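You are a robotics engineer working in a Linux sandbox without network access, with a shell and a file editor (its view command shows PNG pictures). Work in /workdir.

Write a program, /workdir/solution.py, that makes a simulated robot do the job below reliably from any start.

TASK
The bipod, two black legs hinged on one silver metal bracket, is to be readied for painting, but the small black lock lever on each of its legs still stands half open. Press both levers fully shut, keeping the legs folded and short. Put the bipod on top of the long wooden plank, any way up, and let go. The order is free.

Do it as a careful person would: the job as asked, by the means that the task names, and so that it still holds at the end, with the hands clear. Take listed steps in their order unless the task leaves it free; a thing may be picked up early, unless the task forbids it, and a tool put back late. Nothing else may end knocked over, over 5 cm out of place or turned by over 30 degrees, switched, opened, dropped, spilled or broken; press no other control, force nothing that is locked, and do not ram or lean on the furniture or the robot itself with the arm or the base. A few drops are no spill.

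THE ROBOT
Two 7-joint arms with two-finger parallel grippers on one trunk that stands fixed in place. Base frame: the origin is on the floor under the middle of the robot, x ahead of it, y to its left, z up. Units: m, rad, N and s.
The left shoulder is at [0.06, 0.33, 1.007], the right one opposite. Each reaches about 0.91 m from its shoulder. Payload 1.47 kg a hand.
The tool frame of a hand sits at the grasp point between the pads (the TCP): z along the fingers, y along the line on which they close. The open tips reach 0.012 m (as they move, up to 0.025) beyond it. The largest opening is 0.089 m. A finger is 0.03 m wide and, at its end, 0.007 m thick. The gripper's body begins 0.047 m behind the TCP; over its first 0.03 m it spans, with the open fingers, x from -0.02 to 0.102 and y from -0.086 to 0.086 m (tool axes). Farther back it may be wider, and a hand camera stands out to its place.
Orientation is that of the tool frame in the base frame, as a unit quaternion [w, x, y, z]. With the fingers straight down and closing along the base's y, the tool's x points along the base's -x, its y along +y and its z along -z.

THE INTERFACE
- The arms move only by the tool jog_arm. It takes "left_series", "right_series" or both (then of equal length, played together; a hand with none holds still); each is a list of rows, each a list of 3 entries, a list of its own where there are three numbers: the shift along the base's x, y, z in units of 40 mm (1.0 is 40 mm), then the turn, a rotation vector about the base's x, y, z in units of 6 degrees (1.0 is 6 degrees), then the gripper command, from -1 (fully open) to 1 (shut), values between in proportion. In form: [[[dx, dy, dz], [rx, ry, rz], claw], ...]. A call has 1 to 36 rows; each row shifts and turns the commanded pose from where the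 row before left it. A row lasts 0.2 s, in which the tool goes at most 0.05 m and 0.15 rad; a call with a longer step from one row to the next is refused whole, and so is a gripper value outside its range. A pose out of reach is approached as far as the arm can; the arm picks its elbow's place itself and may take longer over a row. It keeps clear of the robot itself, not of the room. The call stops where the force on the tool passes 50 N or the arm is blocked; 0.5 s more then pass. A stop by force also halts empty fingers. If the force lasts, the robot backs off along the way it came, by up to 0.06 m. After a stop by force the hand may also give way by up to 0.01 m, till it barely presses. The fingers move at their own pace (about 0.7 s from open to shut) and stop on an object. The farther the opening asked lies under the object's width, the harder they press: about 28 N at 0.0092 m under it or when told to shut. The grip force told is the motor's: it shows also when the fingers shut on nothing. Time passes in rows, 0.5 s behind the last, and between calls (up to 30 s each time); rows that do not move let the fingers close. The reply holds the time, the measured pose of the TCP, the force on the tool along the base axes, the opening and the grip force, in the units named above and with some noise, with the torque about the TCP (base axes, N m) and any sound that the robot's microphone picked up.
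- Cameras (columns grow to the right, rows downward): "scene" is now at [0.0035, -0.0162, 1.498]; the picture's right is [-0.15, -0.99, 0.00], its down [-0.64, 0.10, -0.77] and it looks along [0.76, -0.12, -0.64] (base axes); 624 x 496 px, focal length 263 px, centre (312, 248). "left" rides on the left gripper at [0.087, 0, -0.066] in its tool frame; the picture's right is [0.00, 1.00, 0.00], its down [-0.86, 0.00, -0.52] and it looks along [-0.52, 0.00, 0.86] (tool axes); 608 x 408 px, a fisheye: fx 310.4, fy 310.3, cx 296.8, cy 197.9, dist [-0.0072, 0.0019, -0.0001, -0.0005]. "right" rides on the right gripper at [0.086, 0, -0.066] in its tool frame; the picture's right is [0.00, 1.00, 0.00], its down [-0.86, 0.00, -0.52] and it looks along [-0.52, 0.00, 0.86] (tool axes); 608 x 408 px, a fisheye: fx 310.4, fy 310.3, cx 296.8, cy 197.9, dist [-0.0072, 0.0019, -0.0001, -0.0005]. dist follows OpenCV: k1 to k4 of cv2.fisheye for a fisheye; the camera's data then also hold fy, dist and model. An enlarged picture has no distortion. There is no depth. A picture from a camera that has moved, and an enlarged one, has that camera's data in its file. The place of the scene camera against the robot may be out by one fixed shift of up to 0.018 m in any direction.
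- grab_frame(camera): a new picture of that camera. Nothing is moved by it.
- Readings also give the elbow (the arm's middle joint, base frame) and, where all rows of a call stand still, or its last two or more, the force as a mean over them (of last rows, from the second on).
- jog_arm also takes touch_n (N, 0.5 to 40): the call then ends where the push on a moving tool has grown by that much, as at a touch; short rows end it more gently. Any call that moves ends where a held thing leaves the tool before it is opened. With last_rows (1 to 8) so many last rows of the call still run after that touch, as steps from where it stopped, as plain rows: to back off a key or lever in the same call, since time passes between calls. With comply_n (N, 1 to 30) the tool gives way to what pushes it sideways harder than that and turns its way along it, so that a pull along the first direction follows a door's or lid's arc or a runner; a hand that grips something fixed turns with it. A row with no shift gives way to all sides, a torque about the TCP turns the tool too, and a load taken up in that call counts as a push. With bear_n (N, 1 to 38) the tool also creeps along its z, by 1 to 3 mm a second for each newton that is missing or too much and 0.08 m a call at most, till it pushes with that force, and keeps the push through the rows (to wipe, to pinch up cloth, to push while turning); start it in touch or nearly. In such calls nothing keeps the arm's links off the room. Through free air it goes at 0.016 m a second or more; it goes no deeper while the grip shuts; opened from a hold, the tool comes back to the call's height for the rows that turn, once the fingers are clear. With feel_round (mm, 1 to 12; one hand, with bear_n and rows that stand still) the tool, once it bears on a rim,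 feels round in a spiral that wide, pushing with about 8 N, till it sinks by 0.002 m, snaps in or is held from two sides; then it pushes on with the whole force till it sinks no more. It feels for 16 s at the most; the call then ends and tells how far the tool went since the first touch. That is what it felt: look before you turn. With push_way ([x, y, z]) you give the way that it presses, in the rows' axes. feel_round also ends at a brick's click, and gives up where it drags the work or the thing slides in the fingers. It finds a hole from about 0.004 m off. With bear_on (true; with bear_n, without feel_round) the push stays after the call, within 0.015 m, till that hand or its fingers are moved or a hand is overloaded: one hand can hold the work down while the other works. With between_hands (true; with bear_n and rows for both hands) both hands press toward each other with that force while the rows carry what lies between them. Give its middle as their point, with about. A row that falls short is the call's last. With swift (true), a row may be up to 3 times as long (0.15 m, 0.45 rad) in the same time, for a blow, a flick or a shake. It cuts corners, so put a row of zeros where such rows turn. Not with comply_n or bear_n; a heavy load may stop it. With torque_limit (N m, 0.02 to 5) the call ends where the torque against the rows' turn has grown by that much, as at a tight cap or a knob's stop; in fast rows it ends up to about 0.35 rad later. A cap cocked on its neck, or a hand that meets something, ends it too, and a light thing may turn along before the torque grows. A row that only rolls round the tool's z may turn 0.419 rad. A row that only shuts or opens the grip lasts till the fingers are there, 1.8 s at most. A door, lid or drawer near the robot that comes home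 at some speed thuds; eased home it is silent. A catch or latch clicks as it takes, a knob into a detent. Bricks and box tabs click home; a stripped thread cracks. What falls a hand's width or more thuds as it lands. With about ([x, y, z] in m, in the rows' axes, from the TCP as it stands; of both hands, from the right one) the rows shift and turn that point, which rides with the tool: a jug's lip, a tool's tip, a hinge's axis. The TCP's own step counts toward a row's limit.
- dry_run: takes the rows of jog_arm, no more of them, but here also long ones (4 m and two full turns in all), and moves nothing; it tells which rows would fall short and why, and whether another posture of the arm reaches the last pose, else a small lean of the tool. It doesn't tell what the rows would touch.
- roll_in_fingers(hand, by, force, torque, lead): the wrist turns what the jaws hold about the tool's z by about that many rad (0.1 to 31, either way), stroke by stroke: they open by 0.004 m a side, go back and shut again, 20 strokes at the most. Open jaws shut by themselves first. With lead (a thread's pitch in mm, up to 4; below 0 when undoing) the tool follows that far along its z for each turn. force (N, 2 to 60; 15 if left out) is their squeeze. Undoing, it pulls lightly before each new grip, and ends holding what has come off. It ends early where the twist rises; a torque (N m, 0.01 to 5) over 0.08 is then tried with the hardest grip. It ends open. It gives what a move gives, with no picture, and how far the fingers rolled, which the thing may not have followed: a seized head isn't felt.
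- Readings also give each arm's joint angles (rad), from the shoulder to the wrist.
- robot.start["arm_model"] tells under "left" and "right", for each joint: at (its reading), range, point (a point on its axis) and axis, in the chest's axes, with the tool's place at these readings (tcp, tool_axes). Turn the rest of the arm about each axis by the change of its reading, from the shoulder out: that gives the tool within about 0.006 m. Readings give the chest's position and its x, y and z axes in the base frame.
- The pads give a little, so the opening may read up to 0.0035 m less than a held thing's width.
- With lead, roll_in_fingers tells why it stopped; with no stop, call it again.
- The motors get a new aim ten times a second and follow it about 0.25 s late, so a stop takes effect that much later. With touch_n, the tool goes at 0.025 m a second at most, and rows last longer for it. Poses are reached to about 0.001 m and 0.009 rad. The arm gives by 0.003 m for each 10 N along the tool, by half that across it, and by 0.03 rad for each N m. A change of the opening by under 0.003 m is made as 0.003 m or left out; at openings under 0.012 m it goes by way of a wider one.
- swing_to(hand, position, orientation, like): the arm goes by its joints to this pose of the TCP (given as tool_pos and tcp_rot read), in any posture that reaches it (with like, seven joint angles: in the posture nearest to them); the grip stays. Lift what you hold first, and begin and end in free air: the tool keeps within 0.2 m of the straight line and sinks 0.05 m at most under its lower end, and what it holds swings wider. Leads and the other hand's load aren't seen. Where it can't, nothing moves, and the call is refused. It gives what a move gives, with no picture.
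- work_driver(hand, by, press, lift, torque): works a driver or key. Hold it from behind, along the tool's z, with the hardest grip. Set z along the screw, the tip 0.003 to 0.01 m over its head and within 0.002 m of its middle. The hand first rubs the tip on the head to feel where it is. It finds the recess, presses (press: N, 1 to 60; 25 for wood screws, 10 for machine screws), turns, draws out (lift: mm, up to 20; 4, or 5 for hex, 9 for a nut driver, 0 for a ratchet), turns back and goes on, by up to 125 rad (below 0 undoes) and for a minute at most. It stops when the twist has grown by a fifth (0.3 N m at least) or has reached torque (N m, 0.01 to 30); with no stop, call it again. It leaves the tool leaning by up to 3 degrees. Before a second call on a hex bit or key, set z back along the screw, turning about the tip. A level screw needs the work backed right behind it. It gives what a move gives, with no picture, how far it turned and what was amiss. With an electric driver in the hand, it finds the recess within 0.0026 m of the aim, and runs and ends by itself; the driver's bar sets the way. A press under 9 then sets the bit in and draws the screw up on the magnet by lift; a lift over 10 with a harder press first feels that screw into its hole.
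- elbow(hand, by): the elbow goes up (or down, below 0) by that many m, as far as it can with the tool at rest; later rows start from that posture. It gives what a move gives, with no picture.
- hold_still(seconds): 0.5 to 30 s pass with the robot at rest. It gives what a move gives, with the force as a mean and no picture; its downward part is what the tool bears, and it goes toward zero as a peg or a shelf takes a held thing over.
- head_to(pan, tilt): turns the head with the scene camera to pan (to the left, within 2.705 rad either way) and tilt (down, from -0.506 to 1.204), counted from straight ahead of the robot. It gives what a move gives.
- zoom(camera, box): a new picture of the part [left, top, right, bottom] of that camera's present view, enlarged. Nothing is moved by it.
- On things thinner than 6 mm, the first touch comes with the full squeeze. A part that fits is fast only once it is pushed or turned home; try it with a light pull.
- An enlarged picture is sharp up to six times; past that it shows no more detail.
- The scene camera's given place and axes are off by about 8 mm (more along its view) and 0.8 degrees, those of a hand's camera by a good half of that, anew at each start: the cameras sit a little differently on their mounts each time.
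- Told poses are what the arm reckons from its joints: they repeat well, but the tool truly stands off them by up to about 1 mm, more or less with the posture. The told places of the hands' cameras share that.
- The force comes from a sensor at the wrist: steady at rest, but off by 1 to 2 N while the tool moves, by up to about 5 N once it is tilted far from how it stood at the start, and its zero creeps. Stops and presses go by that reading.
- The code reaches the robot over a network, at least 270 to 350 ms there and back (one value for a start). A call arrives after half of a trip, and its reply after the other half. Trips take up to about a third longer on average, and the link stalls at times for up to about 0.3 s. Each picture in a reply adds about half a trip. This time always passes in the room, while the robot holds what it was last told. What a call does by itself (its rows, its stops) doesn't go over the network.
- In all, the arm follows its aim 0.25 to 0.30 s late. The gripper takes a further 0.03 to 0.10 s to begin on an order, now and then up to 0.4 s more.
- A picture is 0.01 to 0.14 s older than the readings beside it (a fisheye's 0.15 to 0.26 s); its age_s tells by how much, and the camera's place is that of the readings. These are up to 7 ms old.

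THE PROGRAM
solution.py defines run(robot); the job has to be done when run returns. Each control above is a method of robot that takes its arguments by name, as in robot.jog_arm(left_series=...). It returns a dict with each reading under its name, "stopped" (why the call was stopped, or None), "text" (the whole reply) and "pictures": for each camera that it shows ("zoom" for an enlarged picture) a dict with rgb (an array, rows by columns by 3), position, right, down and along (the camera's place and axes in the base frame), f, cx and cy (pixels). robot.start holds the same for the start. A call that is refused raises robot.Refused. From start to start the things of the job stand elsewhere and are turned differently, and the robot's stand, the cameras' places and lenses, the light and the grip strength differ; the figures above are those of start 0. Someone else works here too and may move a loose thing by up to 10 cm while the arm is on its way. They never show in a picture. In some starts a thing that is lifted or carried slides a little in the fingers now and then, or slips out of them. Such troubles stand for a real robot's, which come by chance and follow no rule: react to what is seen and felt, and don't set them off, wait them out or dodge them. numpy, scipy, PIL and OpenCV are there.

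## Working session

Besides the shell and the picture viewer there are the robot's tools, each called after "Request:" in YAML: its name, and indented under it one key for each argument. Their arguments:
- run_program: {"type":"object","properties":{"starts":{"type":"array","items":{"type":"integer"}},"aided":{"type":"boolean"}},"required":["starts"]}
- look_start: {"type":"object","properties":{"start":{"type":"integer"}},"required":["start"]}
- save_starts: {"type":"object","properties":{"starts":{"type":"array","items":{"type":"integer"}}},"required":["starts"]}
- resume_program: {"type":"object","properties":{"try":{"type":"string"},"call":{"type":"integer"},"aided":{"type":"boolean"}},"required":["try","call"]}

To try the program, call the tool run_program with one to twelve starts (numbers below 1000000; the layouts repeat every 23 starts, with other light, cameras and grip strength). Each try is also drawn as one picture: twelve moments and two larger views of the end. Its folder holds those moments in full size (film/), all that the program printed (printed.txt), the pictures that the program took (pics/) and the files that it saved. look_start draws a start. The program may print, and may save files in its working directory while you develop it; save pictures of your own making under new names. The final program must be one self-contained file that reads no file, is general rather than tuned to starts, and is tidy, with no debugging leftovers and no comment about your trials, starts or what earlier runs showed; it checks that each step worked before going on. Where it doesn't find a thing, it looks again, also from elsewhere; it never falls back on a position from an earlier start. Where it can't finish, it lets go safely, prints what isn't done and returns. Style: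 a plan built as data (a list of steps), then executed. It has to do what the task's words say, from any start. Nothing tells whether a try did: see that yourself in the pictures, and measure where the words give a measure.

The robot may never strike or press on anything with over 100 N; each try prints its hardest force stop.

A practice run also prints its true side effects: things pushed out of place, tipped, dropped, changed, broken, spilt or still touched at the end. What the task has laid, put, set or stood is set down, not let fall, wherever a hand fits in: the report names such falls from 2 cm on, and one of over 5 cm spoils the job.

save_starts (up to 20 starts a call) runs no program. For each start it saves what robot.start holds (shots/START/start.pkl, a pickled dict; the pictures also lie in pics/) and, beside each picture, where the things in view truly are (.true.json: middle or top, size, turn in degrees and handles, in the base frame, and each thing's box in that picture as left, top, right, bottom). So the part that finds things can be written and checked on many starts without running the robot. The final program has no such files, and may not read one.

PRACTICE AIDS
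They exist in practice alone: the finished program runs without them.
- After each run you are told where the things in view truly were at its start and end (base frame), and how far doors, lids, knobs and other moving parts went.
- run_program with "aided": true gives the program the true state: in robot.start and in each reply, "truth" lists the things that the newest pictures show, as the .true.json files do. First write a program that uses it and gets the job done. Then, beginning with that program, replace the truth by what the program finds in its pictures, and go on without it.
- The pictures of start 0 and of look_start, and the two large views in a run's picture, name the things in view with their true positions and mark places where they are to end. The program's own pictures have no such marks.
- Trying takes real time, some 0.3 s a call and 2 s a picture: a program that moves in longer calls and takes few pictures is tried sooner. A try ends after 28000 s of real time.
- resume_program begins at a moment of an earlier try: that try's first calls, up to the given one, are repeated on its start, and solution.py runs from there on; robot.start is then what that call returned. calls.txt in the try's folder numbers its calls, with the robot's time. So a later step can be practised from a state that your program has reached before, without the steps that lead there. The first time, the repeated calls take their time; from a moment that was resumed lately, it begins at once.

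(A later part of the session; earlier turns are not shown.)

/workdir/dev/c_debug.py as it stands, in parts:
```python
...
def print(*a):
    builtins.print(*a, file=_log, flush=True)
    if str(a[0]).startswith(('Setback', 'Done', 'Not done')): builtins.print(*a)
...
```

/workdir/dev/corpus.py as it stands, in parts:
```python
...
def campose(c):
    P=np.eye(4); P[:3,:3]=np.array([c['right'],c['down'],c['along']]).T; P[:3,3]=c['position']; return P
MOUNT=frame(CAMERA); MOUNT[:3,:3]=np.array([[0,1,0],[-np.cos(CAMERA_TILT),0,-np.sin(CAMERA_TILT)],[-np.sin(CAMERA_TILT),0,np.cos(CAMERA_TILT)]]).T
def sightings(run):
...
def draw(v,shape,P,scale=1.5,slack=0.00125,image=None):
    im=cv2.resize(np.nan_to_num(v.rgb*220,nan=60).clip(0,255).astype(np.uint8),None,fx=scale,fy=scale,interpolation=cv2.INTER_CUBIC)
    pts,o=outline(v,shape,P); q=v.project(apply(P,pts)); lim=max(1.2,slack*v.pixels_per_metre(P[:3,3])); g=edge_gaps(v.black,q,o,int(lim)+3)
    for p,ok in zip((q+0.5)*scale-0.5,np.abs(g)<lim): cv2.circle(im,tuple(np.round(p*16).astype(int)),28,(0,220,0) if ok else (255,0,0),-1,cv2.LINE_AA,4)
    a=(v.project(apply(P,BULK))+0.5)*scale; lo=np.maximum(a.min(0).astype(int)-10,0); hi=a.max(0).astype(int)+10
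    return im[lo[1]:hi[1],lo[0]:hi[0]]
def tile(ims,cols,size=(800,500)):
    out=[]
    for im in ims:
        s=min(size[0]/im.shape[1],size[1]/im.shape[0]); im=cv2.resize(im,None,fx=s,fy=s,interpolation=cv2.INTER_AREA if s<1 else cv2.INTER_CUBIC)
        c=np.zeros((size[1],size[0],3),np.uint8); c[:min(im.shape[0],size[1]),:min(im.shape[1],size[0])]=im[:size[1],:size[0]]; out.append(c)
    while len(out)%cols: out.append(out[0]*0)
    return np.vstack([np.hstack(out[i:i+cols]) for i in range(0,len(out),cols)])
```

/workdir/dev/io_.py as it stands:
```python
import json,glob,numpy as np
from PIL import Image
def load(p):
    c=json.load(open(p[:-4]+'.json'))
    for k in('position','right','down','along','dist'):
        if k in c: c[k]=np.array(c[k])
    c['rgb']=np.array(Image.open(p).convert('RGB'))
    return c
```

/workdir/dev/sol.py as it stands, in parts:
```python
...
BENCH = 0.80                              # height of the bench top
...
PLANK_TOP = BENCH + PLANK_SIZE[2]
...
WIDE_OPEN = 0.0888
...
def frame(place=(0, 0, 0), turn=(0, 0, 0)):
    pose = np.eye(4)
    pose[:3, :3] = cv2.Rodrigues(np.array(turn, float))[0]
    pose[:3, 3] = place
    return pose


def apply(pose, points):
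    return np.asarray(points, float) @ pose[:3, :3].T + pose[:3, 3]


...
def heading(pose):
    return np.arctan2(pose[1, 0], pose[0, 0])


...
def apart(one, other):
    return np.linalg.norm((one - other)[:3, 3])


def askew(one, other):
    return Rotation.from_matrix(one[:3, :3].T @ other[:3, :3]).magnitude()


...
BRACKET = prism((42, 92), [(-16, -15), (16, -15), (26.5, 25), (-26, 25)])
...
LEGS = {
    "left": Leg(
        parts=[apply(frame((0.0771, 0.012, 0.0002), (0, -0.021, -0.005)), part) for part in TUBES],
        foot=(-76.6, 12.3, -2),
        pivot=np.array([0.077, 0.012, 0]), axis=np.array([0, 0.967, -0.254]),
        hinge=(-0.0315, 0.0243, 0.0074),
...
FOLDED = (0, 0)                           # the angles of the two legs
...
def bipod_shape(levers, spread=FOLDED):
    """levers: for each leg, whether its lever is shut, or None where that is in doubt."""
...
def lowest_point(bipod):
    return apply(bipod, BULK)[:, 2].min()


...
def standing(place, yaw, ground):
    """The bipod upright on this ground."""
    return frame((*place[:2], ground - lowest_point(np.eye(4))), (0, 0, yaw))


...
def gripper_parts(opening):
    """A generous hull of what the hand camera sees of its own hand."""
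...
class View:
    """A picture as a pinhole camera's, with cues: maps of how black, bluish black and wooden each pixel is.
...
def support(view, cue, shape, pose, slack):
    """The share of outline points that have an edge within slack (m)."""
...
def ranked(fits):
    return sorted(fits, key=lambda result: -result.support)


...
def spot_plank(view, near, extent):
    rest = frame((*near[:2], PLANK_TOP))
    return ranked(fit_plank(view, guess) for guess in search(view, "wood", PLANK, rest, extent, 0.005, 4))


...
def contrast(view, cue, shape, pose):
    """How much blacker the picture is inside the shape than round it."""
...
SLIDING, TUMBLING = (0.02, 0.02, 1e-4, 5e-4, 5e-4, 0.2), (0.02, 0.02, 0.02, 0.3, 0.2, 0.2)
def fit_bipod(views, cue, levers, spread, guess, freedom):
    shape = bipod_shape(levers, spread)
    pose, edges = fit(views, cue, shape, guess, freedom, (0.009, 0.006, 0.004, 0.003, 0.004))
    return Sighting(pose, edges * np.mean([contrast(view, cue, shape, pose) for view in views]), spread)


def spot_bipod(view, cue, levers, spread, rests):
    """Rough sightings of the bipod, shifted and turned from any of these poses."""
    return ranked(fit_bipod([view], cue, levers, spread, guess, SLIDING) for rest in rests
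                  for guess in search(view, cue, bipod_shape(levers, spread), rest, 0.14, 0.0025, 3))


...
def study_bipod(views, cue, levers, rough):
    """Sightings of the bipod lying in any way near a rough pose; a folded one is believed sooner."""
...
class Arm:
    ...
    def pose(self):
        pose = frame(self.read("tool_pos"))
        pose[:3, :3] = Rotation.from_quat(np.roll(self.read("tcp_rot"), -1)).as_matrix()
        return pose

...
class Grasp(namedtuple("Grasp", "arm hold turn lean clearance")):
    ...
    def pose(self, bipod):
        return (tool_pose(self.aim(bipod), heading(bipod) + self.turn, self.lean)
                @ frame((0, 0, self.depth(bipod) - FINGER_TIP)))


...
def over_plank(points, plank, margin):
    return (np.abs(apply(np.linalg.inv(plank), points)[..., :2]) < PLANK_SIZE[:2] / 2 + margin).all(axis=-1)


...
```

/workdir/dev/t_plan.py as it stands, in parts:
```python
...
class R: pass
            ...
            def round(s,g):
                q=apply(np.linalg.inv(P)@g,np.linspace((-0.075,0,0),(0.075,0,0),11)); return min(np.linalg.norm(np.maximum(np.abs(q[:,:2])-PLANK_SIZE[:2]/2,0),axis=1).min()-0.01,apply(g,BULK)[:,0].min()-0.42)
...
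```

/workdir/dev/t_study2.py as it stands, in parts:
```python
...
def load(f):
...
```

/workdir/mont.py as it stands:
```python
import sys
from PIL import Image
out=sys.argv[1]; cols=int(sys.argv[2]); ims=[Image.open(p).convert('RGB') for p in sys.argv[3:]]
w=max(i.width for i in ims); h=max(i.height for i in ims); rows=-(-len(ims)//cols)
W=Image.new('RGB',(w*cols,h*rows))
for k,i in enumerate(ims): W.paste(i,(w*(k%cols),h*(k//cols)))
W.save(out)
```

```bash
cd /workdir && cd runs/021_start16/pics && python3 ../../../dev/mont.py /workdir/pics/m16.png 081_right.png 082_zoom.png 085_right.png 087_right.png 090_right.png 091_zoom.png 113_right.png 114_zoom.png 117_zoom.png; cat /workdir/dev/mont.py /workdir/dev/corpus.py /workdir/dev/t_var.py /workdir/dev/c_debug.py
```

```text
import sys, cv2, numpy as np
out=sys.argv[1]; ims=[cv2.imread(p) for p in sys.argv[2:]]
ims=[cv2.resize(i,(int(i.shape[1]*420/i.shape[0]),420)) for i in ims]
rows=[];cur=[]
for i in ims:
    if sum(c.shape[1] for c in cur)+i.shape[1]>1700: rows.append(cur);cur=[]
    cur.append(i)
rows.append(cur)
W=max(sum(c.shape[1] for c in r) for r in rows)
cv2.imwrite(out,np.vstack([np.pad(np.hstack(r),((0,0),(0,W-sum(c.shape[1] for c in r)),(0,0))) for r in rows]))
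"""Rebuilds the hand-camera views of earlier runs."""
import sys,re,pickle,os; sys.path.insert(0,'/workdir/dev'); sys.path.insert(0,'/workdir')
from io_ import *
from a_vision import *
def campose(c):
    P=np.eye(4); P[:3,:3]=np.array([c['right'],c['down'],c['along']]).T; P[:3,3]=c['position']; return P
MOUNT=frame(CAMERA); MOUNT[:3,:3]=np.array([[0,1,0],[-np.cos(CAMERA_TILT),0,-np.sin(CAMERA_TILT)],[-np.sin(CAMERA_TILT),0,np.cos(CAMERA_TILT)]]).T
def sightings(run):
    cache=f'/workdir/cache/{run}.pkl'
    if os.path.exists(cache): return pickle.load(open(cache,'rb'))
    fs=sorted(glob.glob(f'/workdir/runs/{run}/pics/*.png')); err={}; out=[]
    zs=[f for f in fs if 'zoom' in f][:2]
    for side,z in zip(('left','right'),zs):
        tool=campose(load(f'/workdir/runs/{run}/pics/000_{side}.png'))@np.linalg.inv(MOUNT)
        err[side]=fit_fingers(View(load(z)),tool).pose
    for i,f in enumerate(fs):
        side=f[:-4].split('_')[-1]
        if side in err and '000_' not in f and i+1<len(fs) and 'zoom' in fs[i+1]:
            tool=campose(load(f))@np.linalg.inv(MOUNT); k=i+1; z=[]
            while k<len(fs) and 'zoom' in fs[k]: z.append(fs[k]); k+=1
            out.append(dict(run=run,wide=f,zooms=z,tool=tool,corr=tool@np.linalg.inv(tool@err[side]),tag=run[4:].replace('start','')+':'+f.split('/')[-1][:3]))
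    os.makedirs('/workdir/cache',exist_ok=True); pickle.dump(out,open(cache,'wb')); return out
def view(s,f): return View(load(f),s['corr'],[apply(s['tool'],p) for p in gripper_parts(WIDE_OPEN)])
def draw(v,shape,P,scale=1.5,slack=0.00125,image=None):
    im=cv2.resize(np.nan_to_num(v.rgb*220,nan=60).clip(0,255).astype(np.uint8),None,fx=scale,fy=scale,interpolation=cv2.INTER_CUBIC)
    pts,o=outline(v,shape,P); q=v.project(apply(P,pts)); lim=max(1.2,slack*v.pixels_per_metre(P[:3,3])); g=edge_gaps(v.black,q,o,int(lim)+3)
    for p,ok in zip((q+0.5)*scale-0.5,np.abs(g)<lim): cv2.circle(im,tuple(np.round(p*16).astype(int)),28,(0,220,0) if ok else (255,0,0),-1,cv2.LINE_AA,4)
    a=(v.project(apply(P,BULK))+0.5)*scale; lo=np.maximum(a.min(0).astype(int)-10,0); hi=a.max(0).astype(int)+10
    return im[lo[1]:hi[1],lo[0]:hi[0]]
def tile(ims,cols,size=(800,500)):
    out=[]
    for im in ims:
        s=min(size[0]/im.shape[1],size[1]/im.shape[0]); im=cv2.resize(im,None,fx=s,fy=s,interpolation=cv2.INTER_AREA if s<1 else cv2.INTER_CUBIC)
        c=np.zeros((size[1],size[0],3),np.uint8); c[:min(im.shape[0],size[1]),:min(im.shape[1],size[0])]=im[:size[1],:size[0]]; out.append(c)
    while len(out)%cols: out.append(out[0]*0)
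    return np.vstack([np.hstack(out[i:i+cols]) for i in range(0,len(out),cols)])
import os,sys
sys.path.insert(0,'/workdir/dev')
import sol, t_study, t_study2
from t_study2 import *
VAR=sys.argv[1]
def recue(v):
    r,g,b=np.moveaxis(v.rgb,-1,0); d=v.dark; t=(b-r)/(b+r+0.05); clip=np.clip
    v.black=eval(VAR)
def one(f):
    if '015_' in f:
        d,vs=t_study.load(f); d['levers']=dict.fromkeys(LEGS,True); d['near']=d['pose'][:3,3]
    else: d,vs=t_study2.load(f)
    P=d['pose']
    if P is None or np.linalg.norm(P[:2,3]-d['near'][:2])>0.15: return None
    pass
    g=spot_bipod(vs[0],'black',d['levers'],FOLDED,[standing(d['near'],0,g) for g in (BENCH,PLANK_TOP)])[0].pose
    G=[ranked(study_bipod(vs,c,d['levers'],g)) for c in ('black','bluish')]; F=ranked(G[0]+G[1])
    print(f[5:-4],'roll %4.0f'%np.degrees(roll_of(P)),*['| %.2f %4.1f %3.0f %d'%(x[0].support,apart(x[0].pose,P)*1000,np.degrees(askew(x[0].pose,P)),x[0].spread!=FOLDED) for x in G],flush=True,file=open('/tmp/var.txt','a'))
    if not F: return (f,0,99,180,0)
    b=F[0]; wrong=[x.support for x in F if askew(x.pose,P)>0.7 or apart(x.pose,P)>0.02]
    return (f,b.support,apart(b.pose,P)*1000,np.degrees(askew(b.pose,P)),max(wrong+[0]))
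if __name__=='__main__':
    F=[f for f in sorted(glob.glob('runs/015_start*/study*.pkl')) if not ('79' in f and int(f[-6:-4]) not in (1,10,20,23,24)) and not ('73' in f and int(f[-6:-4]) in (2,3,7,8,9,10,11))]
    F+=[f for f in t_study2.FILES if not ('56' in f and int(f[-6:-4])>9)]
    F+=sorted(glob.glob('runs/01[7-9]_start*/study*.pkl'))
    with Pool() as p: R=[r for r in p.map(one,F,1) if r]
    A=np.array([r[1:] for r in R]); ok=(A[:,1]<15)&(A[:,2]<30)
    print(VAR,'n',len(R),'ok',ok.sum(),'score pct',np.percentile(A[ok,0],[0,10,50]).round(2),'margin pct',np.percentile((A[:,0]-A[:,3])[ok],[0,10,50]).round(2),'mm',np.percentile(A[ok,1],[50,90]).round(1),'deg',np.percentile(A[ok,2],[50,90]).round(1))
    print('   bad',[(r[0][5:-4].replace('start','').replace('study',''),round(float(r[1]),2),round(r[2]),round(r[3])) for r,o in zip(R,ok) if not o])


# ======== development only
_truth = {}
import builtins
_log = open('debug.txt', 'w')
def print(*a):
    builtins.print(*a, file=_log, flush=True)
    if str(a[0]).startswith(('Setback', 'Done', 'Not done')): builtins.print(*a)
def _note(r):
    t = r.get('truth') if isinstance(r, dict) else None
    if isinstance(t, dict): t = t.get('things', t)
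    for a in t or []: _truth[a['name']] = a
def roll_of(pose): return np.arctan2(pose[2, 1], pose[2, 2])
def lying(place, yaw): return frame(place, (0, 0, yaw))
def _fmt(p):
    return '(%.3f %.3f %.3f yaw %.0f roll %.0f pitch %.0f)' % (*p[:3, 3], np.degrees(heading(p)), np.degrees(roll_of(p)), np.degrees(np.arcsin(p[2, 0])))
def _tfmt(p):
    return '(%.3f %.3f %.3f yaw %.0f lean %.0f)' % (*p[:3, 3], *np.degrees(tool_angles(p)))
def _state():
    return ' '.join('%s=%s' % (''.join(w[0] for w in k.split()), v.get('now')) for k, v in sorted(_truth.items()) if 'now' in v and 'leg' in k)
_snap = snap
def snap(robot, camera, box=None):
    r = robot.grab_frame(camera=camera) if box is None else robot.zoom(camera=camera, box=box)
    _note(r); return r['pictures'][camera if box is None else 'zoom']
_jog = Arm.jog
def jog(self, rows, **o):
    r = _jog(self, rows, **o)
    extra = [l[:160] for l in self.reading['text'].split('\n') if 'hear' in l or 'reach' in l]
    print('    t%.0f %s %d rows -> %s w %.4f F %s q %s %s %s' % (self.reading['time'], self.side[0], len(rows), _tfmt(self.pose), self.read('grip_width'), self.read('contact_force'), np.round(self.read('joint angles'), 1).tolist(), (self.reading['stopped'] or '')[:90], extra or ''))
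    return r
Arm.jog = jog
_ff = fit_fingers
def fit_fingers(v, t):
    r = _ff(v, t); print('  fingers %.2f' % r.support, ((apply(r.pose, CAMERA) - CAMERA) * 1000).round(1)); return r
_rk = ranked
def ranked(f):
    r = _rk(f)
    if len(r) not in (0, 9): print('   fits', [round(float(x.support), 2) for x in r[:6]], _fmt(r[0].pose))
    return r
_B0 = lying((0.761, 0.29, 0.8), np.radians(25)) @ frame((-0.073, 0, 0.015))
_REF = {'left bipod leg': (0.76, 0.303, 0.815), 'right bipod leg': (0.765, 0.279, 0.815), 'left leg lock lever': (0.656, 0.27, 0.823),
        'right leg lock lever': (0.667, 0.235, 0.83), 'left swivel foot': (0.623, 0.242, 0.813), 'right swivel foot': (0.631, 0.214, 0.817), 'bipod': (0.761, 0.29, 0.82)}
def true_pose(t):
    names = [k for k in _REF if k in t]
    if len(names) < 4: return None
    a = apply(np.linalg.inv(_B0), [_REF[k] for k in names]); b = np.array([t[k].get('pivot', t[k]['centre']) for k in names])
    R = Rotation.align_vectors(b - b.mean(0), a - a.mean(0))[0].as_matrix(); P = np.eye(4); P[:3, :3] = R; P[:3, 3] = b.mean(0) - R @ a.mean(0)
    return P
_last = {}
def _versus(job, p, what):
    P = true_pose(_truth)
    if P is not None:
        _last['P'] = P
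        print('  %s true on plank axes' % what, _fmt(np.linalg.inv(job.plank) @ P), 'seen', None if p is None else 'off %.1f mm %.0f deg' % (apart(p, P) * 1000, np.degrees(askew(p, P))), job.spread, _state())
_gl = Job.glance
def glance(self, arm, rests):
    for k in _REF: _truth.pop(k, None)
    r = _gl(self, arm, rests); _versus(self, r[0].pose, 'glance %.2f' % r[0].support); return r
Job.glance = glance
_sb = Job.sight_bipod
_nst = [0]
_st = study_bipod
def study_bipod(views, cue, levers, rough):
    import pickle
    r = _st(views, cue, levers, rough); _last['study'] = max([_last.get('study', 0)] + [x.support for x in r])
    if cue == 'black':
        _nst[0] += 1
        pickle.dump(dict(views=[(v.picture, v.position, v.axes) for v in views], levers=levers, near=rough[:3, 3], pose=true_pose(_truth), truth=dict(_truth)), open('study%02d.pkl' % _nst[0], 'wb'))
    return r
def sight_bipod(self, arm, near):
    _last.pop('study', None); p = _sb(self, arm, near)
    if 'study' in _last: _versus(self, p, 'study%02d %.2f' % (_nst[0], _last['study']))
    return p
Job.sight_bipod = sight_bipod
_pst = plan_stroke
def plan_stroke(*a):
    r = _pst(*a); print('  stroke', r and (r.arm.side, _tfmt(r.start), r.way.round(3).tolist(), bool(r.dragging))); return r
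_fp = Job.find_plank
def find_plank(self):
    _fp(self); print('  plank', _fmt(self.plank), _truth.get('length of timber', {}).get('centre'), _truth.get('length of timber', {}).get('yaw'), 'head fix', (apply(self.head_error, self.plank[:3, 3]) - self.plank[:3, 3]).round(3))
_pu = Job.plank_under
def plank_under(self, arm, held):
    import pickle
    _nst[0] += 1; known = self.plank; box_ = {}
    sv = self.scene_view
    def keep(points, hidden=()):
        v = sv(points, hidden); box_.update(picture=v.picture, hidden=hidden, corr=self.head_error); return v
    self.scene_view = keep
    p = _pu(self, arm, held); del self.scene_view
    pickle.dump(dict(box_, known=known, truth=_truth.get('length of timber')), open('under%02d.pkl' % _nst[0], 'wb'))
    print('  plank under', None if p is None else _fmt(p), _truth.get('length of timber', {}).get('centre'), _truth.get('length of timber', {}).get('yaw'), _state()); return p
Job.plank_under = plank_under
_pk = Job.pick_up
def pick_up(self, grasp, height):
    print('  grasp', grasp.arm.side, HOLDS.index(grasp.hold), round(np.degrees(grasp.turn)), round(np.degrees(grasp.lean)), grasp.clearance, 'height', height); return _pk(self, grasp, height)
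Job.pick_up = pick_up
PLAN[1] = PLAN[1]._replace(action=find_plank)
_lm = lever_mismatch
def lever_mismatch(v, p, n):
    r = _lm(v, p, n); print('  mismatch', n, '%.1f' % r); return r
_fl = fit_leg
def fit_leg(v, b, n):
    r = _fl(v, b, n); t = _truth.get(n + ' leg lock lever')
    e = (apply(np.linalg.inv(r.pose), t['pivot']) - LEGS[n].hinge) * 1000 if t else np.zeros(3)
    print('  leg', n, '%.2f' % r.support, 'moved', ((apply(np.linalg.inv(b) @ r.pose, LEGS[n].hinge) - LEGS[n].hinge) * 1000).round(1), 'true pivot off', e.round(1)); return r
_ps = plan_shift
def plan_shift(arms, bipod, plank, room, levers):
    cv2.imwrite('room_%d.png' % int(arms[0].reading['time'] + arms[1].reading['time']), (room.clearance * 2000).clip(0, 255).astype(np.uint8))
    r = _ps(arms, bipod, plank, room, levers); print('  shift', r and _fmt(r[1]), levers); return r
```

View /workdir/pics/m16.png

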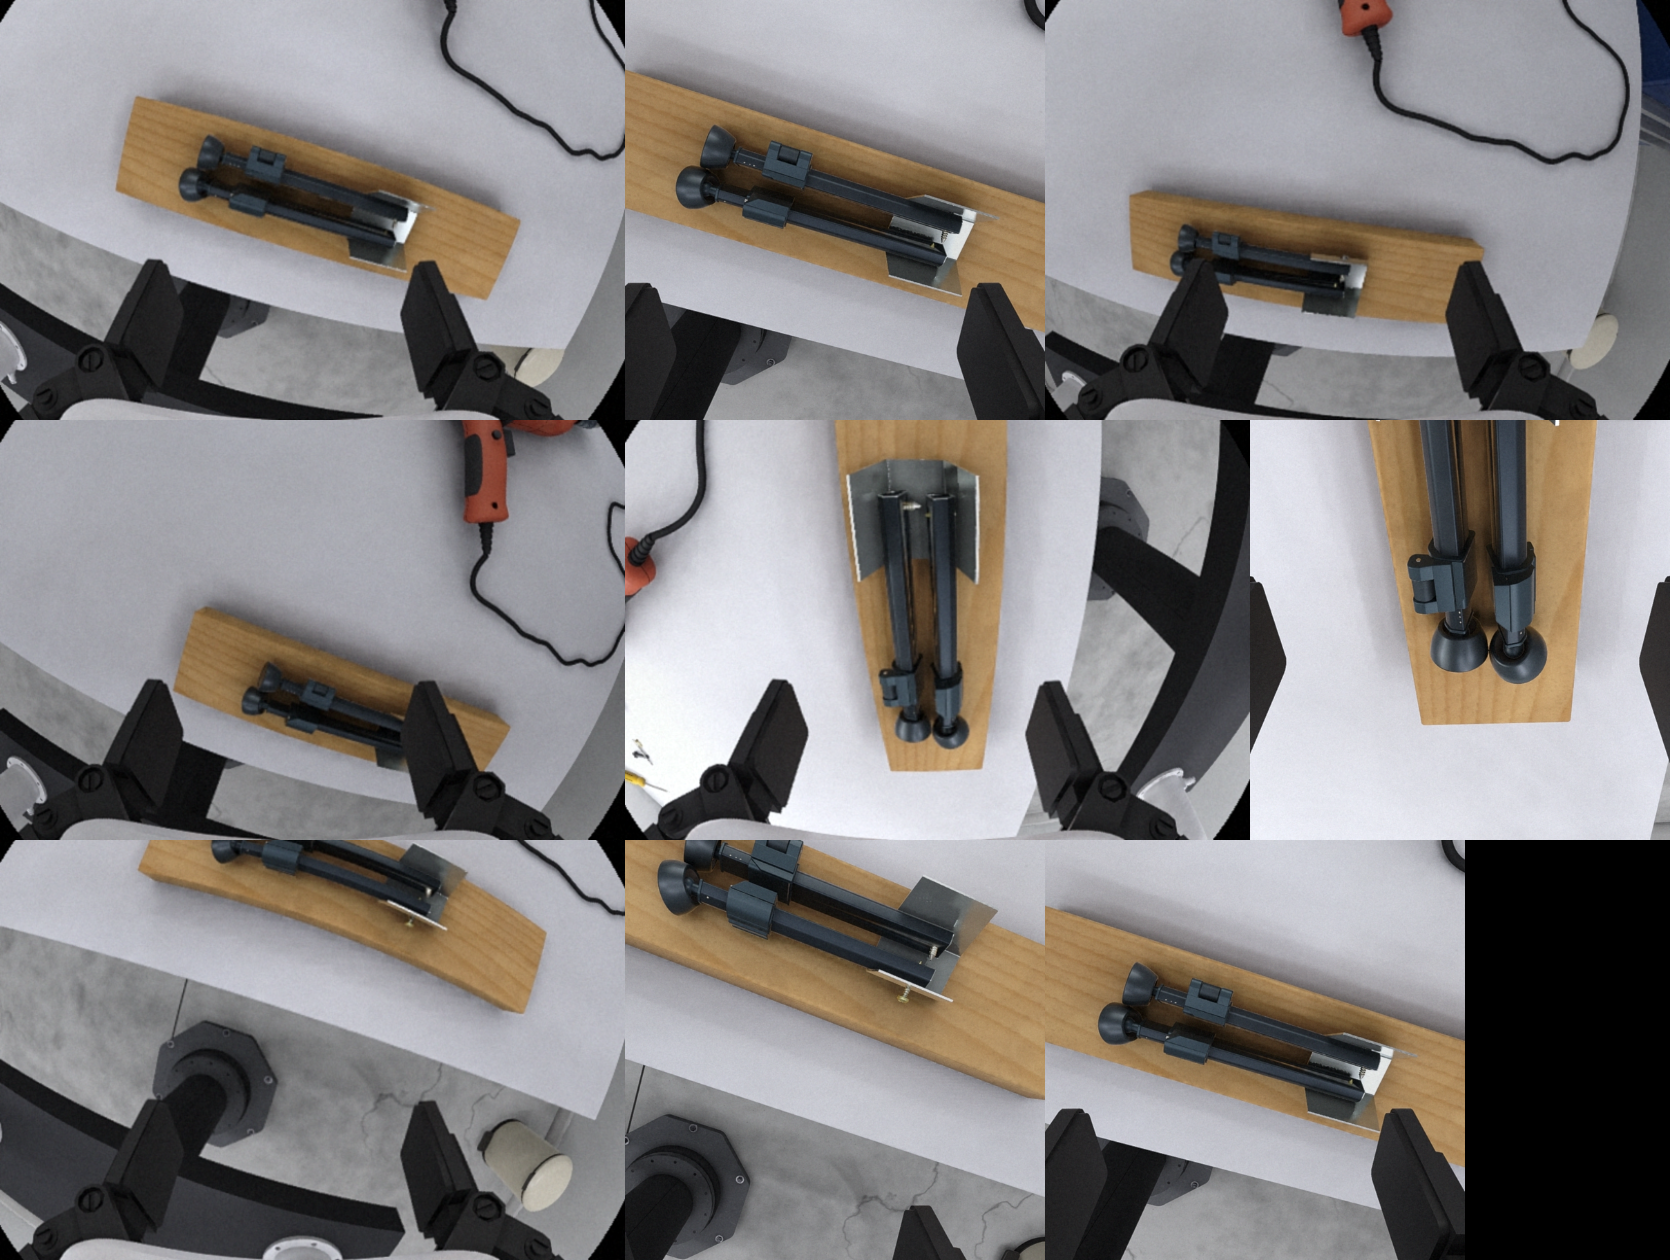

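```bash
cd /workdir && cat > dev/t_16.py <<'EOF'
import sys; sys.path.insert(0,'/workdir/dev')
from corpus import *
import sol
from sol import *
from corpus import campose, MOUNT, sightings, draw, tile
run='021_start16'
S=sightings(run)
s0=[s for s in S if s['wide'].endswith('081_right.png')][0]
err=np.linalg.inv(s0['tool'])@np.linalg.inv(s0['corr'])@s0['tool']
def V(n,tooln=None):
    tool=campose(load(f'runs/{run}/pics/{tooln or n}.png'))@np.linalg.inv(MOUNT)
    return View(load(f'runs/{run}/pics/{n}.png'),tool@np.linalg.inv(tool@err),[apply(tool,p) for p in gripper_parts(WIDE_OPEN)])
lev=dict.fromkeys(LEGS,True)
pv=V('077_right')
plank=spot_plank(pv,np.array([0.45,-0.1,0.8]),0.3)[0]; print('plank',plank.support,plank.pose[:3,3],np.degrees(heading(plank.pose)))
plank=plank.pose
def fmt(p):
    q=np.linalg.inv(plank)@p
    return '(%.3f %.3f %.3f yaw %.0f roll %.0f pitch %.0f) low %.3f'%(*q[:3,3],np.degrees(heading(q)),np.degrees(np.arctan2(q[2,1],q[2,2])),np.degrees(np.arcsin(q[2,0])),lowest_point(p))
ims=[]
for w,z,a,b in [('081_right','082_zoom','085_right','087_right'),('097_right','098_zoom','100_right','103_right'),('116_right','117_zoom','120_right','122_right')]:
    wide=V(w); close=V(z,w)
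    near=plank[:3,3]
    rough=spot_bipod(wide,'black',lev,FOLDED,[standing(near,0,g) for g in (BENCH,PLANK_TOP)])
    print(w)
    for r in rough: print('  rough %.2f'%r.support,fmt(r.pose))
    fits=ranked(fit_bipod([close],'black',lev,FOLDED,g.pose,SLIDING) for g in rough)
    for r in fits:
        sh=bipod_shape(lev)
        print('  close %.2f'%r.support,fmt(r.pose),'edges %.2f contrast %.2f'%(support(close,'black',sh,r.pose,0.002),contrast(close,'black',sh,r.pose)))
    ims.append(draw(close,bipod_shape(lev),fits[0].pose))
    views=[wide,V(a),V(b)]
    for cue in ('black','bluish'):
        R=ranked(study_bipod(views,cue,lev,fits[0].pose))
        for r in R[:4]: print('  study',cue,'%.2f'%r.support,fmt(r.pose),r.spread)
        ims.append(draw(wide,bipod_shape(lev,R[0].spread),R[0].pose,3))
cv2.imwrite('pics/m16.png',tile(ims,3,(560,380))[...,::-1])
EOF
python3 dev/t_16.py
```

```text
plank 1.0 [ 0.55585419 -0.216303    0.83782974] 88.52326951355928
081_right
  rough 0.56 (0.026 -0.003 0.015 yaw 180 roll 0 pitch -0) low 0.838
  rough 0.24 (0.034 0.005 -0.023 yaw -176 roll 0 pitch -0) low 0.800
  rough 0.23 (0.093 -0.006 0.015 yaw 3 roll -0 pitch 0) low 0.838
  rough 0.23 (0.093 0.002 -0.023 yaw 1 roll -0 pitch 0) low 0.800
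  rough 0.22 (0.038 -0.008 0.015 yaw -8 roll -0 pitch 0) low 0.838
  rough 0.21 (0.028 0.003 -0.023 yaw -7 roll -0 pitch 0) low 0.800
  close 0.66 (0.025 -0.002 0.015 yaw 180 roll 0 pitch -0) low 0.838 edges 0.86 contrast 0.77
  close 0.35 (0.031 0.003 -0.023 yaw -179 roll 0 pitch -0) low 0.800 edges 0.52 contrast 0.69
  close 0.33 (0.034 -0.007 0.015 yaw -8 roll -0 pitch 0) low 0.838 edges 0.58 contrast 0.57
  close 0.26 (0.024 0.003 -0.023 yaw -7 roll -0 pitch 0) low 0.800 edges 0.50 contrast 0.53
  close 0.25 (0.094 0.003 -0.023 yaw 2 roll -0 pitch 0) low 0.800 edges 0.46 contrast 0.54
  close 0.23 (0.092 -0.004 0.015 yaw 3 roll -0 pitch 0) low 0.838 edges 0.51 contrast 0.45
  study black 0.54 (0.022 -0.003 0.024 yaw 178 roll -163 pitch -5) low 0.822 (0, 0)
  study black 0.52 (0.025 -0.003 0.016 yaw 179 roll 5 pitch 1) low 0.838 (0, 0)
  study black 0.52 (0.025 -0.003 0.016 yaw 179 roll 5 pitch 1) low 0.838 (0, 0)
  study black 0.52 (0.025 -0.003 0.016 yaw 179 roll 5 pitch 1) low 0.838 (0, 0)
  study bluish 0.49 (0.026 -0.003 0.016 yaw 179 roll 15 pitch 1) low 0.836 (0, 0)
  study bluish 0.49 (0.025 -0.004 0.016 yaw 179 roll 16 pitch 0) low 0.836 (0, 0)
  study bluish 0.46 (0.025 -0.002 0.013 yaw 179 roll 9 pitch -1) low 0.832 (0, 0)
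  study bluish 0.46 (0.025 -0.003 0.013 yaw 179 roll 9 pitch -1) low 0.833 (0, 0)
097_right
  rough 0.60 (0.026 -0.002 0.015 yaw 180 roll 0 pitch -0) low 0.838
  rough 0.26 (-0.018 0.002 -0.023 yaw -180 roll 0 pitch -0) low 0.800
  rough 0.24 (0.031 0.005 -0.023 yaw -175 roll 0 pitch -0) low 0.800
  rough 0.21 (0.093 -0.005 0.015 yaw 3 roll -0 pitch 0) low 0.838
  rough 0.19 (0.026 -0.002 0.015 yaw -10 roll -0 pitch 0) low 0.838
  rough 0.18 (0.047 0.003 -0.023 yaw -8 roll -0 pitch 0) low 0.800
  close 0.71 (0.025 -0.002 0.015 yaw 180 roll 0 pitch -0) low 0.838 edges 0.90 contrast 0.78
  close 0.38 (-0.004 0.003 -0.023 yaw -180 roll 0 pitch -0) low 0.800 edges 0.62 contrast 0.62
  close 0.32 (0.031 0.004 -0.023 yaw -178 roll 0 pitch -0) low 0.800 edges 0.47 contrast 0.67
  close 0.27 (0.043 0.003 -0.023 yaw -7 roll -0 pitch 0) low 0.800 edges 0.53 contrast 0.50
  close 0.25 (0.093 -0.004 0.015 yaw 4 roll -0 pitch 0) low 0.838 edges 0.52 contrast 0.47
  close 0.22 (0.031 -0.003 0.015 yaw -16 roll -0 pitch 0) low 0.838 edges 0.49 contrast 0.46
  study black 0.53 (0.022 -0.003 0.023 yaw 177 roll -165 pitch -6) low 0.820 (0, 0)
  study black 0.52 (0.026 -0.007 0.024 yaw -175 roll 116 pitch 18) low 0.813 (0, 0)
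  study black 0.52 (0.021 -0.003 0.023 yaw 178 roll -163 pitch -4) low 0.823 (0, 0)
  study black 0.52 (0.026 -0.002 0.015 yaw 179 roll 4 pitch -0) low 0.837 (0, 0)
  study bluish 0.50 (0.026 -0.002 0.014 yaw 178 roll 13 pitch -1) low 0.832 (0, 0)
  study bluish 0.49 (0.026 -0.003 0.015 yaw 179 roll 13 pitch 1) low 0.835 (0, 0)
  study bluish 0.47 (0.026 -0.002 0.012 yaw 179 roll 8 pitch -2) low 0.830 (0, 0)
  study bluish 0.47 (0.026 -0.002 0.012 yaw 179 roll 9 pitch -2) low 0.830 (0, 0)
116_right
  rough 0.53 (0.026 -0.002 0.015 yaw 179 roll 0 pitch -0) low 0.838
  rough 0.25 (0.093 -0.005 0.015 yaw 2 roll -0 pitch 0) low 0.838
  rough 0.24 (0.093 0.004 -0.023 yaw 1 roll -0 pitch 0) low 0.800
  rough 0.19 (0.035 -0.007 0.015 yaw -8 roll -0 pitch 0) low 0.838
  rough 0.18 (0.022 0.004 -0.023 yaw -7 roll -0 pitch 0) low 0.800
  rough 0.17 (0.033 0.005 -0.023 yaw -174 roll 0 pitch -0) low 0.800
  close 0.68 (0.025 -0.002 0.015 yaw 180 roll 0 pitch -0) low 0.838 edges 0.89 contrast 0.77
  close 0.35 (0.032 0.005 -0.023 yaw -179 roll 0 pitch -0) low 0.800 edges 0.53 contrast 0.66
  close 0.30 (0.032 -0.007 0.015 yaw -8 roll -0 pitch 0) low 0.838 edges 0.51 contrast 0.58
  close 0.25 (0.024 0.004 -0.023 yaw -7 roll -0 pitch 0) low 0.800 edges 0.49 contrast 0.50
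  close 0.23 (0.093 -0.004 0.015 yaw 3 roll -0 pitch 0) low 0.838 edges 0.49 contrast 0.47
  close 0.22 (0.094 0.004 -0.023 yaw 2 roll -0 pitch 0) low 0.800 edges 0.41 contrast 0.55
  study black 0.52 (0.026 -0.002 0.015 yaw 179 roll 4 pitch -1) low 0.836 (0, 0)
  study black 0.51 (0.026 -0.002 0.015 yaw 179 roll 4 pitch -0) low 0.836 (0, 0)
  study black 0.51 (0.026 -0.002 0.015 yaw 179 roll 4 pitch -1) low 0.836 (0, 0)
  study black 0.51 (0.026 -0.002 0.014 yaw 179 roll 3 pitch -0) low 0.836 (0, 0)
  study bluish 0.50 (0.026 -0.002 0.013 yaw 178 roll 13 pitch -1) low 0.831 (0, 0)
  study bluish 0.49 (0.026 -0.002 0.013 yaw 178 roll 13 pitch -1) low 0.831 (0, 0)
  study bluish 0.48 (0.026 -0.002 0.011 yaw 179 roll 9 pitch -2) low 0.829 (0, 0)
  study bluish 0.47 (0.026 -0.001 0.011 yaw 179 roll 7 pitch -2) low 0.829 (0, 0)
```

```bash
cd /workdir && cat dev/t_study.py dev/t_study2.py; ls runs/0{17,18,19,20}*/study*.pkl | wc -l; ls runs | tr '\n' ' '
```

```text
import sys,glob,pickle,time; sys.path.insert(0,'/workdir/dev')
from sol import *
from multiprocessing import Pool
cv2.setNumThreads(1)
def load(f):
    d=pickle.load(open(f,'rb')); return d,[View(s['wide'],s['corr'],[apply(s['tool'],p) for p in gripper_parts(WIDE_OPEN)]) for s in d['shots']]
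def one(f):
    d,vs=load(f); P=d['pose']; t=time.time()
    F=study_bipod(vs,dict.fromkeys(LEGS,True),P[:3,3])
    if not F: return f+' none'
    b=F[0]; wrong=[x.support for x in F if askew(x.pose,P)>0.7 or apart(x.pose,P)>0.02]
    legs=[d['truth'].get(n+' bipod leg',{}).get('now',0) for n in LEGS]
    other=max(x.support for x in F if (x.spread==FOLDED)!=(b.spread==FOLDED))
    return '%s roll %4.0f legs %5.1f %5.1f | best %.2f off %4.1f %3.0f %s | wrong %.2f | other spread %.2f | %.1fs'%(f[14:-4],np.degrees(roll_of(P)),*legs,b.support,apart(b.pose,P)*1000,np.degrees(askew(b.pose,P)),b.spread,max(wrong+[0]),other,time.time()-t)
FILES=[f for f in sorted(glob.glob('runs/015_start*/study*.pkl')) if not ('79' in f and int(f[-6:-4]) not in (1,10,20,23,24)) and not ('73' in f and int(f[-6:-4]) in (2,3,7,8,9,10,11))]
if len(sys.argv)>1: FILES=sys.argv[1:]
if __name__=='__main__':
    with Pool() as p:
        for l in p.imap(one,FILES): print(l,flush=True)
import sys,glob,pickle,time; sys.path.insert(0,'/workdir/dev')
from sol import *
from multiprocessing import Pool
cv2.setNumThreads(1)
def load(f):
    d=pickle.load(open(f,'rb')); vs=[]
    for pic,pos,axes in d['views']:
        A=np.array([pic[a] for a in ("right","down","along")]); R=axes.T@np.linalg.inv(A.T)
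        C=np.eye(4); C[:3,:3]=R; C[:3,3]=pos-R@np.array(pic['position'])
        # tool pose from camera
        T=np.eye(4); y=axes[0]; c,s=np.cos(CAMERA_TILT),np.sin(CAMERA_TILT)
        x=-c*axes[1]-s*axes[2]; z=-s*axes[1]+c*axes[2]
        T[:3,:3]=np.array([x,y,z]).T; T[:3,3]=pos-T[:3,:3]@CAMERA
        vs.append(View(pic,C,[apply(T,p) for p in gripper_parts(WIDE_OPEN)]))
    return d,vs
def overlay(v,poses,out=None,levers=dict.fromkeys(LEGS,True),half=130):
    im=np.nan_to_num(np.clip(v.rgb,0,1.2)/1.2)**0.6*255; im=im.astype(np.uint8).copy()
    c=v.project(poses[0][:3,3]).astype(int); S=2
    im=cv2.resize(im,None,fx=S,fy=S,interpolation=cv2.INTER_CUBIC)
    for P,col in zip(poses,[(0,255,0),(255,0,0)]):
        pts,_=outline(v,bipod_shape(levers),P,3)
        for p in v.project(apply(P,pts)): cv2.circle(im,tuple(((p+0.5)*S).astype(int)),1,col,-1)
    im=cv2.copyMakeBorder(im,half*S,half*S,half*S,half*S,0)
    return im[c[1]*S:c[1]*S+2*half*S,c[0]*S:c[0]*S+2*half*S]
def one(f):
    d,vs=load(f); P=d['pose']; t=time.time()
    if P is None: return f+' no truth'
    F=study_bipod(vs,d['levers'],d['near'])
    if not F: return f+' none'
    b=F[0]; wrong=[x.support for x in F if askew(x.pose,P)>0.7 or apart(x.pose,P)>0.02]
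    legs=[d['truth'].get(n+' bipod leg',{}).get('now',0) for n in LEGS]
    tr=fit_bipod(vs,d['levers'],FOLDED,P,TUMBLING)
    return '%s roll %4.0f legs %5.1f %5.1f | best %.2f off %4.1f %3.0f %s | wrong %.2f | from truth %.2f %4.1f %3.0f | %.1fs'%(f[9:-4],np.degrees(roll_of(P)),*legs,b.support,apart(b.pose,P)*1000,np.degrees(askew(b.pose,P)),b.spread,max(wrong+[0]),tr.support,apart(tr.pose,P)*1000,np.degrees(askew(tr.pose,P)),time.time()-t)
FILES=sorted(glob.glob('runs/016_start*/study*.pkl'))
if __name__=='__main__':
    if len(sys.argv)>1: FILES=sys.argv[1:]
    with Pool() as p:
        for l in p.imap(one,FILES): print(l,flush=True)
50
002_start0 003_start11 004_start11 005_start11 006_start0 007_start1 007_start3 007_start4 007_start6 008_start10 008_start2 008_start5 008_start7 008_start8 008_start9 009_start29 009_start4 010_start29 010_start4 011_start28 012_start11 012_start7 012_start9 013_start23 013_start24 013_start25 013_start26 013_start27 013_start29 013_start31 013_start33 013_start51 014_start28 014_start32 014_start46 014_start48 014_start50 014_start57 015_start69 015_start73 015_start79 015_start80 016_start46 016_start50 016_start56 016_start57 017_start92 017_start93 017_start94 017_start95 017_start96 017_start97 018_start100 018_start101 018_start102 018_start103 018_start98 018_start99 019_start115 019_start119 019_start123 019_start125 020_start115 020_start120 020_start122 020_start123 020_start124 020_start126 021_start12 021_start13 021_start14 021_start15 021_start16 021_start17 
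```

```bash
cd /workdir && cat > dev/t_onplank.py <<'EOF'
import sys,glob; sys.path.insert(0,'/workdir/dev')
from corpus import *
from sol import *
from corpus import campose, MOUNT, sightings, draw, tile
from multiprocessing import Pool
lev=dict.fromkeys(LEGS,True)
def one(run):
    try:
        S=sightings(run)
    except Exception as e: return
    if not S: return
    s=S[-1]
    def V(f): return View(load(f),s['corr'],[apply(s['tool'],p) for p in gripper_parts(WIDE_OPEN)])
    wide,close=V(s['wide']),V(s['zooms'][0])
    near=close.position+close.axes[2]*(close.position[2]-0.85)/-close.axes[2][2]
    out=[]
    rough=spot_bipod(wide,'black',lev,FOLDED,[standing(near,0,g) for g in (BENCH,PLANK_TOP)])
    for cue in ('black','bluish'):
        fits=ranked(fit_bipod([close],cue,lev,FOLDED,g.pose,SLIDING) for g in rough)
        b=fits[0]; wrong=max([f.support for f in fits if apart(f.pose,b.pose)>0.01 or askew(f.pose,b.pose)>0.3]+[0])
        out.append('%s %.2f (%.2f) z %.3f'%(cue,b.support,wrong,b.pose[2,3]))
    print(run,*out,flush=True)
if __name__=='__main__':
    runs=[r.split('/')[1] for r in sorted(glob.glob('runs/018*')+glob.glob('runs/02[01]*')+glob.glob('runs/016*'))]
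    with Pool(2) as p: p.map(one,runs,1)
EOF
time python3 dev/t_onplank.py
```

```text
016_start50 black 0.57 (0.49) z 0.853 bluish 0.58 (0.50) z 0.853
016_start46 black 0.18 (0.12) z 0.853 bluish 0.32 (0.21) z 0.853
016_start56 black 0.16 (0.15) z 0.815 bluish 0.16 (0.15) z 0.815
016_start57 black 0.75 (0.51) z 0.853 bluish 0.52 (0.50) z 0.853
018_start100 black 0.66 (0.36) z 0.853 bluish 0.54 (0.34) z 0.853
018_start101 black 0.74 (0.49) z 0.853 bluish 0.54 (0.26) z 0.853
018_start103 black 0.75 (0.48) z 0.853 bluish 0.65 (0.50) z 0.853
018_start102 black 0.80 (0.48) z 0.853 bluish 0.58 (0.34) z 0.853
018_start98 black 0.75 (0.36) z 0.853 bluish 0.38 (0.27) z 0.853
018_start99 black 0.76 (0.39) z 0.853 bluish 0.49 (0.25) z 0.853
020_start115 black 0.68 (0.32) z 0.815 bluish 0.65 (0.32) z 0.815
020_start120 black 0.65 (0.40) z 0.815 bluish 0.66 (0.43) z 0.815
020_start122 black 0.77 (0.32) z 0.815 bluish 0.77 (0.37) z 0.815
020_start123 black 0.54 (0.37) z 0.815 bluish 0.59 (0.39) z 0.815
020_start124 black 0.81 (0.38) z 0.815 bluish 0.70 (0.37) z 0.815
020_start126 black 0.71 (0.28) z 0.815 bluish 0.65 (0.31) z 0.815
021_start12 black 0.64 (0.40) z 0.853 bluish 0.60 (0.38) z 0.853
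021_start13 black 0.85 (0.41) z 0.853 bluish 0.67 (0.36) z 0.853
021_start14 black 0.78 (0.43) z 0.853 bluish 0.63 (0.42) z 0.853
021_start15 black 0.55 (0.40) z 0.853 bluish 0.48 (0.32) z 0.853
021_start16 black 0.69 (0.35) z 0.853 bluish 0.60 (0.29) z 0.853
021_start17 black 0.77 (0.44) z 0.853 bluish 0.63 (0.41) z 0.853
real	0m8.846s
user	0m16.357s
sys	0m0.449s
```

```bash
cd /workdir && cat > dev/t_sunk.py <<'EOF'
import os,sys
sys.path.insert(0,'/workdir/dev')
import sol, t_study, t_study2
from t_study2 import *
def roll_of(pose): return np.arctan2(pose[2, 1], pose[2, 2])
def one(f):
    if '015_' in f:
        d,vs=t_study.load(f); d['levers']=dict.fromkeys(LEGS,True); d['near']=d['pose'][:3,3]
    else: d,vs=t_study2.load(f)
    P=d['pose']
    if P is None or np.linalg.norm(P[:2,3]-d['near'][:2])>0.15: return None
    t=d['truth'].get('length of timber')
    g=spot_bipod(vs[0],'black',d['levers'],FOLDED,[standing(d['near'],0,g) for g in (BENCH,PLANK_TOP)])[0].pose
    G=[x for c in ('black','bluish') for x in study_bipod(vs,c,d['levers'],g)]
    return dict(f=f,P=P,plank=t,G=[tuple(x) for x in G],levers=d['levers'])
if __name__=='__main__':
    F=[f for f in sorted(glob.glob('runs/015_start*/study*.pkl')) if not ('79' in f and int(f[-6:-4]) not in (1,10,20,23,24)) and not ('73' in f and int(f[-6:-4]) in (2,3,7,8,9,10,11))]
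    F+=[f for f in t_study2.FILES if not ('56' in f and int(f[-6:-4])>9)]
    F+=sorted(glob.glob('runs/01[7-9]_start*/study*.pkl')+glob.glob('runs/020_start*/study*.pkl'))
    with Pool() as p: R=[r for r in p.map(one,F,1) if r]
    pickle.dump(R,open('cache/sunk.pkl','wb')); print(len(R), R[0]['plank'], sum(r['plank'] is None for r in R))
EOF
time python3 dev/t_sunk.py
```

```text
75 {'name': 'length of timber', 'centre': [0.582, -0.166, 0.819], 'size': [0.38, 0.089, 0.038], 'yaw': -67.0, 'tilt': 0, 'foot_top_z': [0.8, 0.838]} 0
real	6m50.319s
user	13m24.438s
sys	0m2.738s
```

```bash
cd /workdir && cat > dev/t_sunk2.py <<'EOF'
import os,sys,pickle
sys.path.insert(0,'/workdir/dev')
from sol import *
R=pickle.load(open('cache/sunk.pkl','rb'))
def sunk(pose,spread,plank,lev):
    sh=bipod_shape(lev,spread)
    points=apply(pose,np.vstack([BRACKET,*sh.crisp,*sh.rough]))
    return np.max(np.where(over_plank(points,plank,-0.006),PLANK_TOP,BENCH)-points[:,2])
rows=[]
for r in R:
    t=r['plank']; pl=frame((*t['centre'][:2],PLANK_TOP),(0,0,np.radians(t['yaw'])))
    A=np.array([(s,sunk(p,sp,pl,r['levers']),apart(p,r['P'])*1000,np.degrees(askew(p,r['P']))) for p,s,sp in r['G']])
    rows.append((r['f'],A,sunk(r['P'],FOLDED,pl,r['levers'])))
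print('true sunk',np.percentile([x[2]*1000 for x in rows],[0,5,50,95,100]).round(1))
good=[A[(A[:,2]<15)&(A[:,3]<30)] for _,A,_ in rows]
print('best good sunk',np.sort([g[g[:,0].argmax(),1]*1000 for g in good if len(g)]).round(0))
for k,lo,kf,hi in [(0,0,0,0),(5,0.005,0,0),(10,0.005,0,0),(10,0.007,0,0),(10,0.004,0,0),(10,0.005,5,0.005),(10,0.005,10,0.005),(10,0.005,10,0.008),(10,0.003,10,0.003),(20,0.005,20,0.005)]:
    out=[]
    for f,A,_ in rows:
        s=A[:,0]-k*np.maximum(A[:,1]-lo,0)-kf*np.maximum(-A[:,1]-hi,0); b=s.argmax(); ok=(A[:,2]<15)&(A[:,3]<30)
        out.append((s[b],ok[b],s[b]-np.max(s[(A[:,2]>20)|(A[:,3]>40)],initial=0),A[b,2],A[b,3]))
    O=np.array(out); ok=O[:,1]>0
    print(k,lo,kf,hi,'ok',ok.sum(),len(ok),'score',np.percentile(O[ok,0],[0,10,50]).round(2),'margin',np.percentile(O[ok,2],[0,5,10,25,50]).round(2),'mm',np.percentile(O[ok,3],[50,90]).round(1),'deg',np.percentile(O[ok,4],[50,90]).round(1),[(rows[i][0][5:-4],*O[i,[0,3,4]].round(2).tolist()) for i in np.where(~ok)[0]])
EOF
python3 dev/t_sunk2.py
```

```text
true sunk [-3.7 -1.4  0.5  5.1 24.3]
best good sunk [-6. -5. -4. -2. -2. -1. -1. -1. -1. -1. -1. -0. -0. -0. -0.  0.  0.  0.
  0.  0.  1.  1.  1.  1.  1.  1.  1.  1.  1.  1.  1.  1.  1.  1.  1.  1.
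  1.  1.  2.  2.  2.  2.  2.  2.  2.  2.  2.  2.  2.  2.  2.  3.  3.  3.
  3.  3.  3.  3.  3.  3.  3.  4.  4.  4.  4.  4.  4.  5.  5.  6.  6.  7.
  7.  8.  9.]
0 0 0 0 ok 74 75 score [0.54 0.63 0.77] margin [0.05 0.11 0.14 0.19 0.24] mm [2.4 4.9] deg [ 2.8 13.9] [('016_start46/study06', 0.56, 4.68, 154.32)]
5 0.005 0 0 ok 75 75 score [0.54 0.63 0.77] margin [0.01 0.11 0.16 0.23 0.28] mm [2.3 4.9] deg [ 2.9 13.5] []
10 0.005 0 0 ok 75 75 score [0.54 0.63 0.77] margin [0.01 0.11 0.17 0.25 0.31] mm [2.3 4.9] deg [ 2.9 13.5] []
10 0.007 0 0 ok 74 75 score [0.54 0.63 0.77] margin [0.05 0.14 0.17 0.25 0.29] mm [2.4 4.9] deg [ 2.8 13.9] [('016_start46/study06', 0.56, 4.68, 154.32)]
10 0.004 0 0 ok 75 75 score [0.54 0.63 0.77] margin [0.02 0.11 0.18 0.26 0.31] mm [2.3 4.9] deg [ 2.9 13.5] []
10 0.005 5 0.005 ok 75 75 score [0.54 0.63 0.77] margin [0.01 0.11 0.17 0.25 0.31] mm [2.3 4.9] deg [ 2.9 13.5] []
10 0.005 10 0.005 ok 75 75 score [0.54 0.63 0.77] margin [0.01 0.11 0.17 0.25 0.31] mm [2.3 4.9] deg [ 2.9 13.5] []
10 0.005 10 0.008 ok 75 75 score [0.54 0.63 0.77] margin [0.01 0.11 0.17 0.25 0.31] mm [2.3 4.9] deg [ 2.9 13.5] []
10 0.003 10 0.003 ok 75 75 score [0.54 0.63 0.77] margin [0.03 0.1  0.19 0.26 0.31] mm [2.4 4.9] deg [ 2.9 13.5] []
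20 0.005 20 0.005 ok 75 75 score [0.54 0.63 0.77] margin [0.03 0.11 0.2  0.26 0.35] mm [2.3 4.9] deg [ 2.9 13.5] []
```

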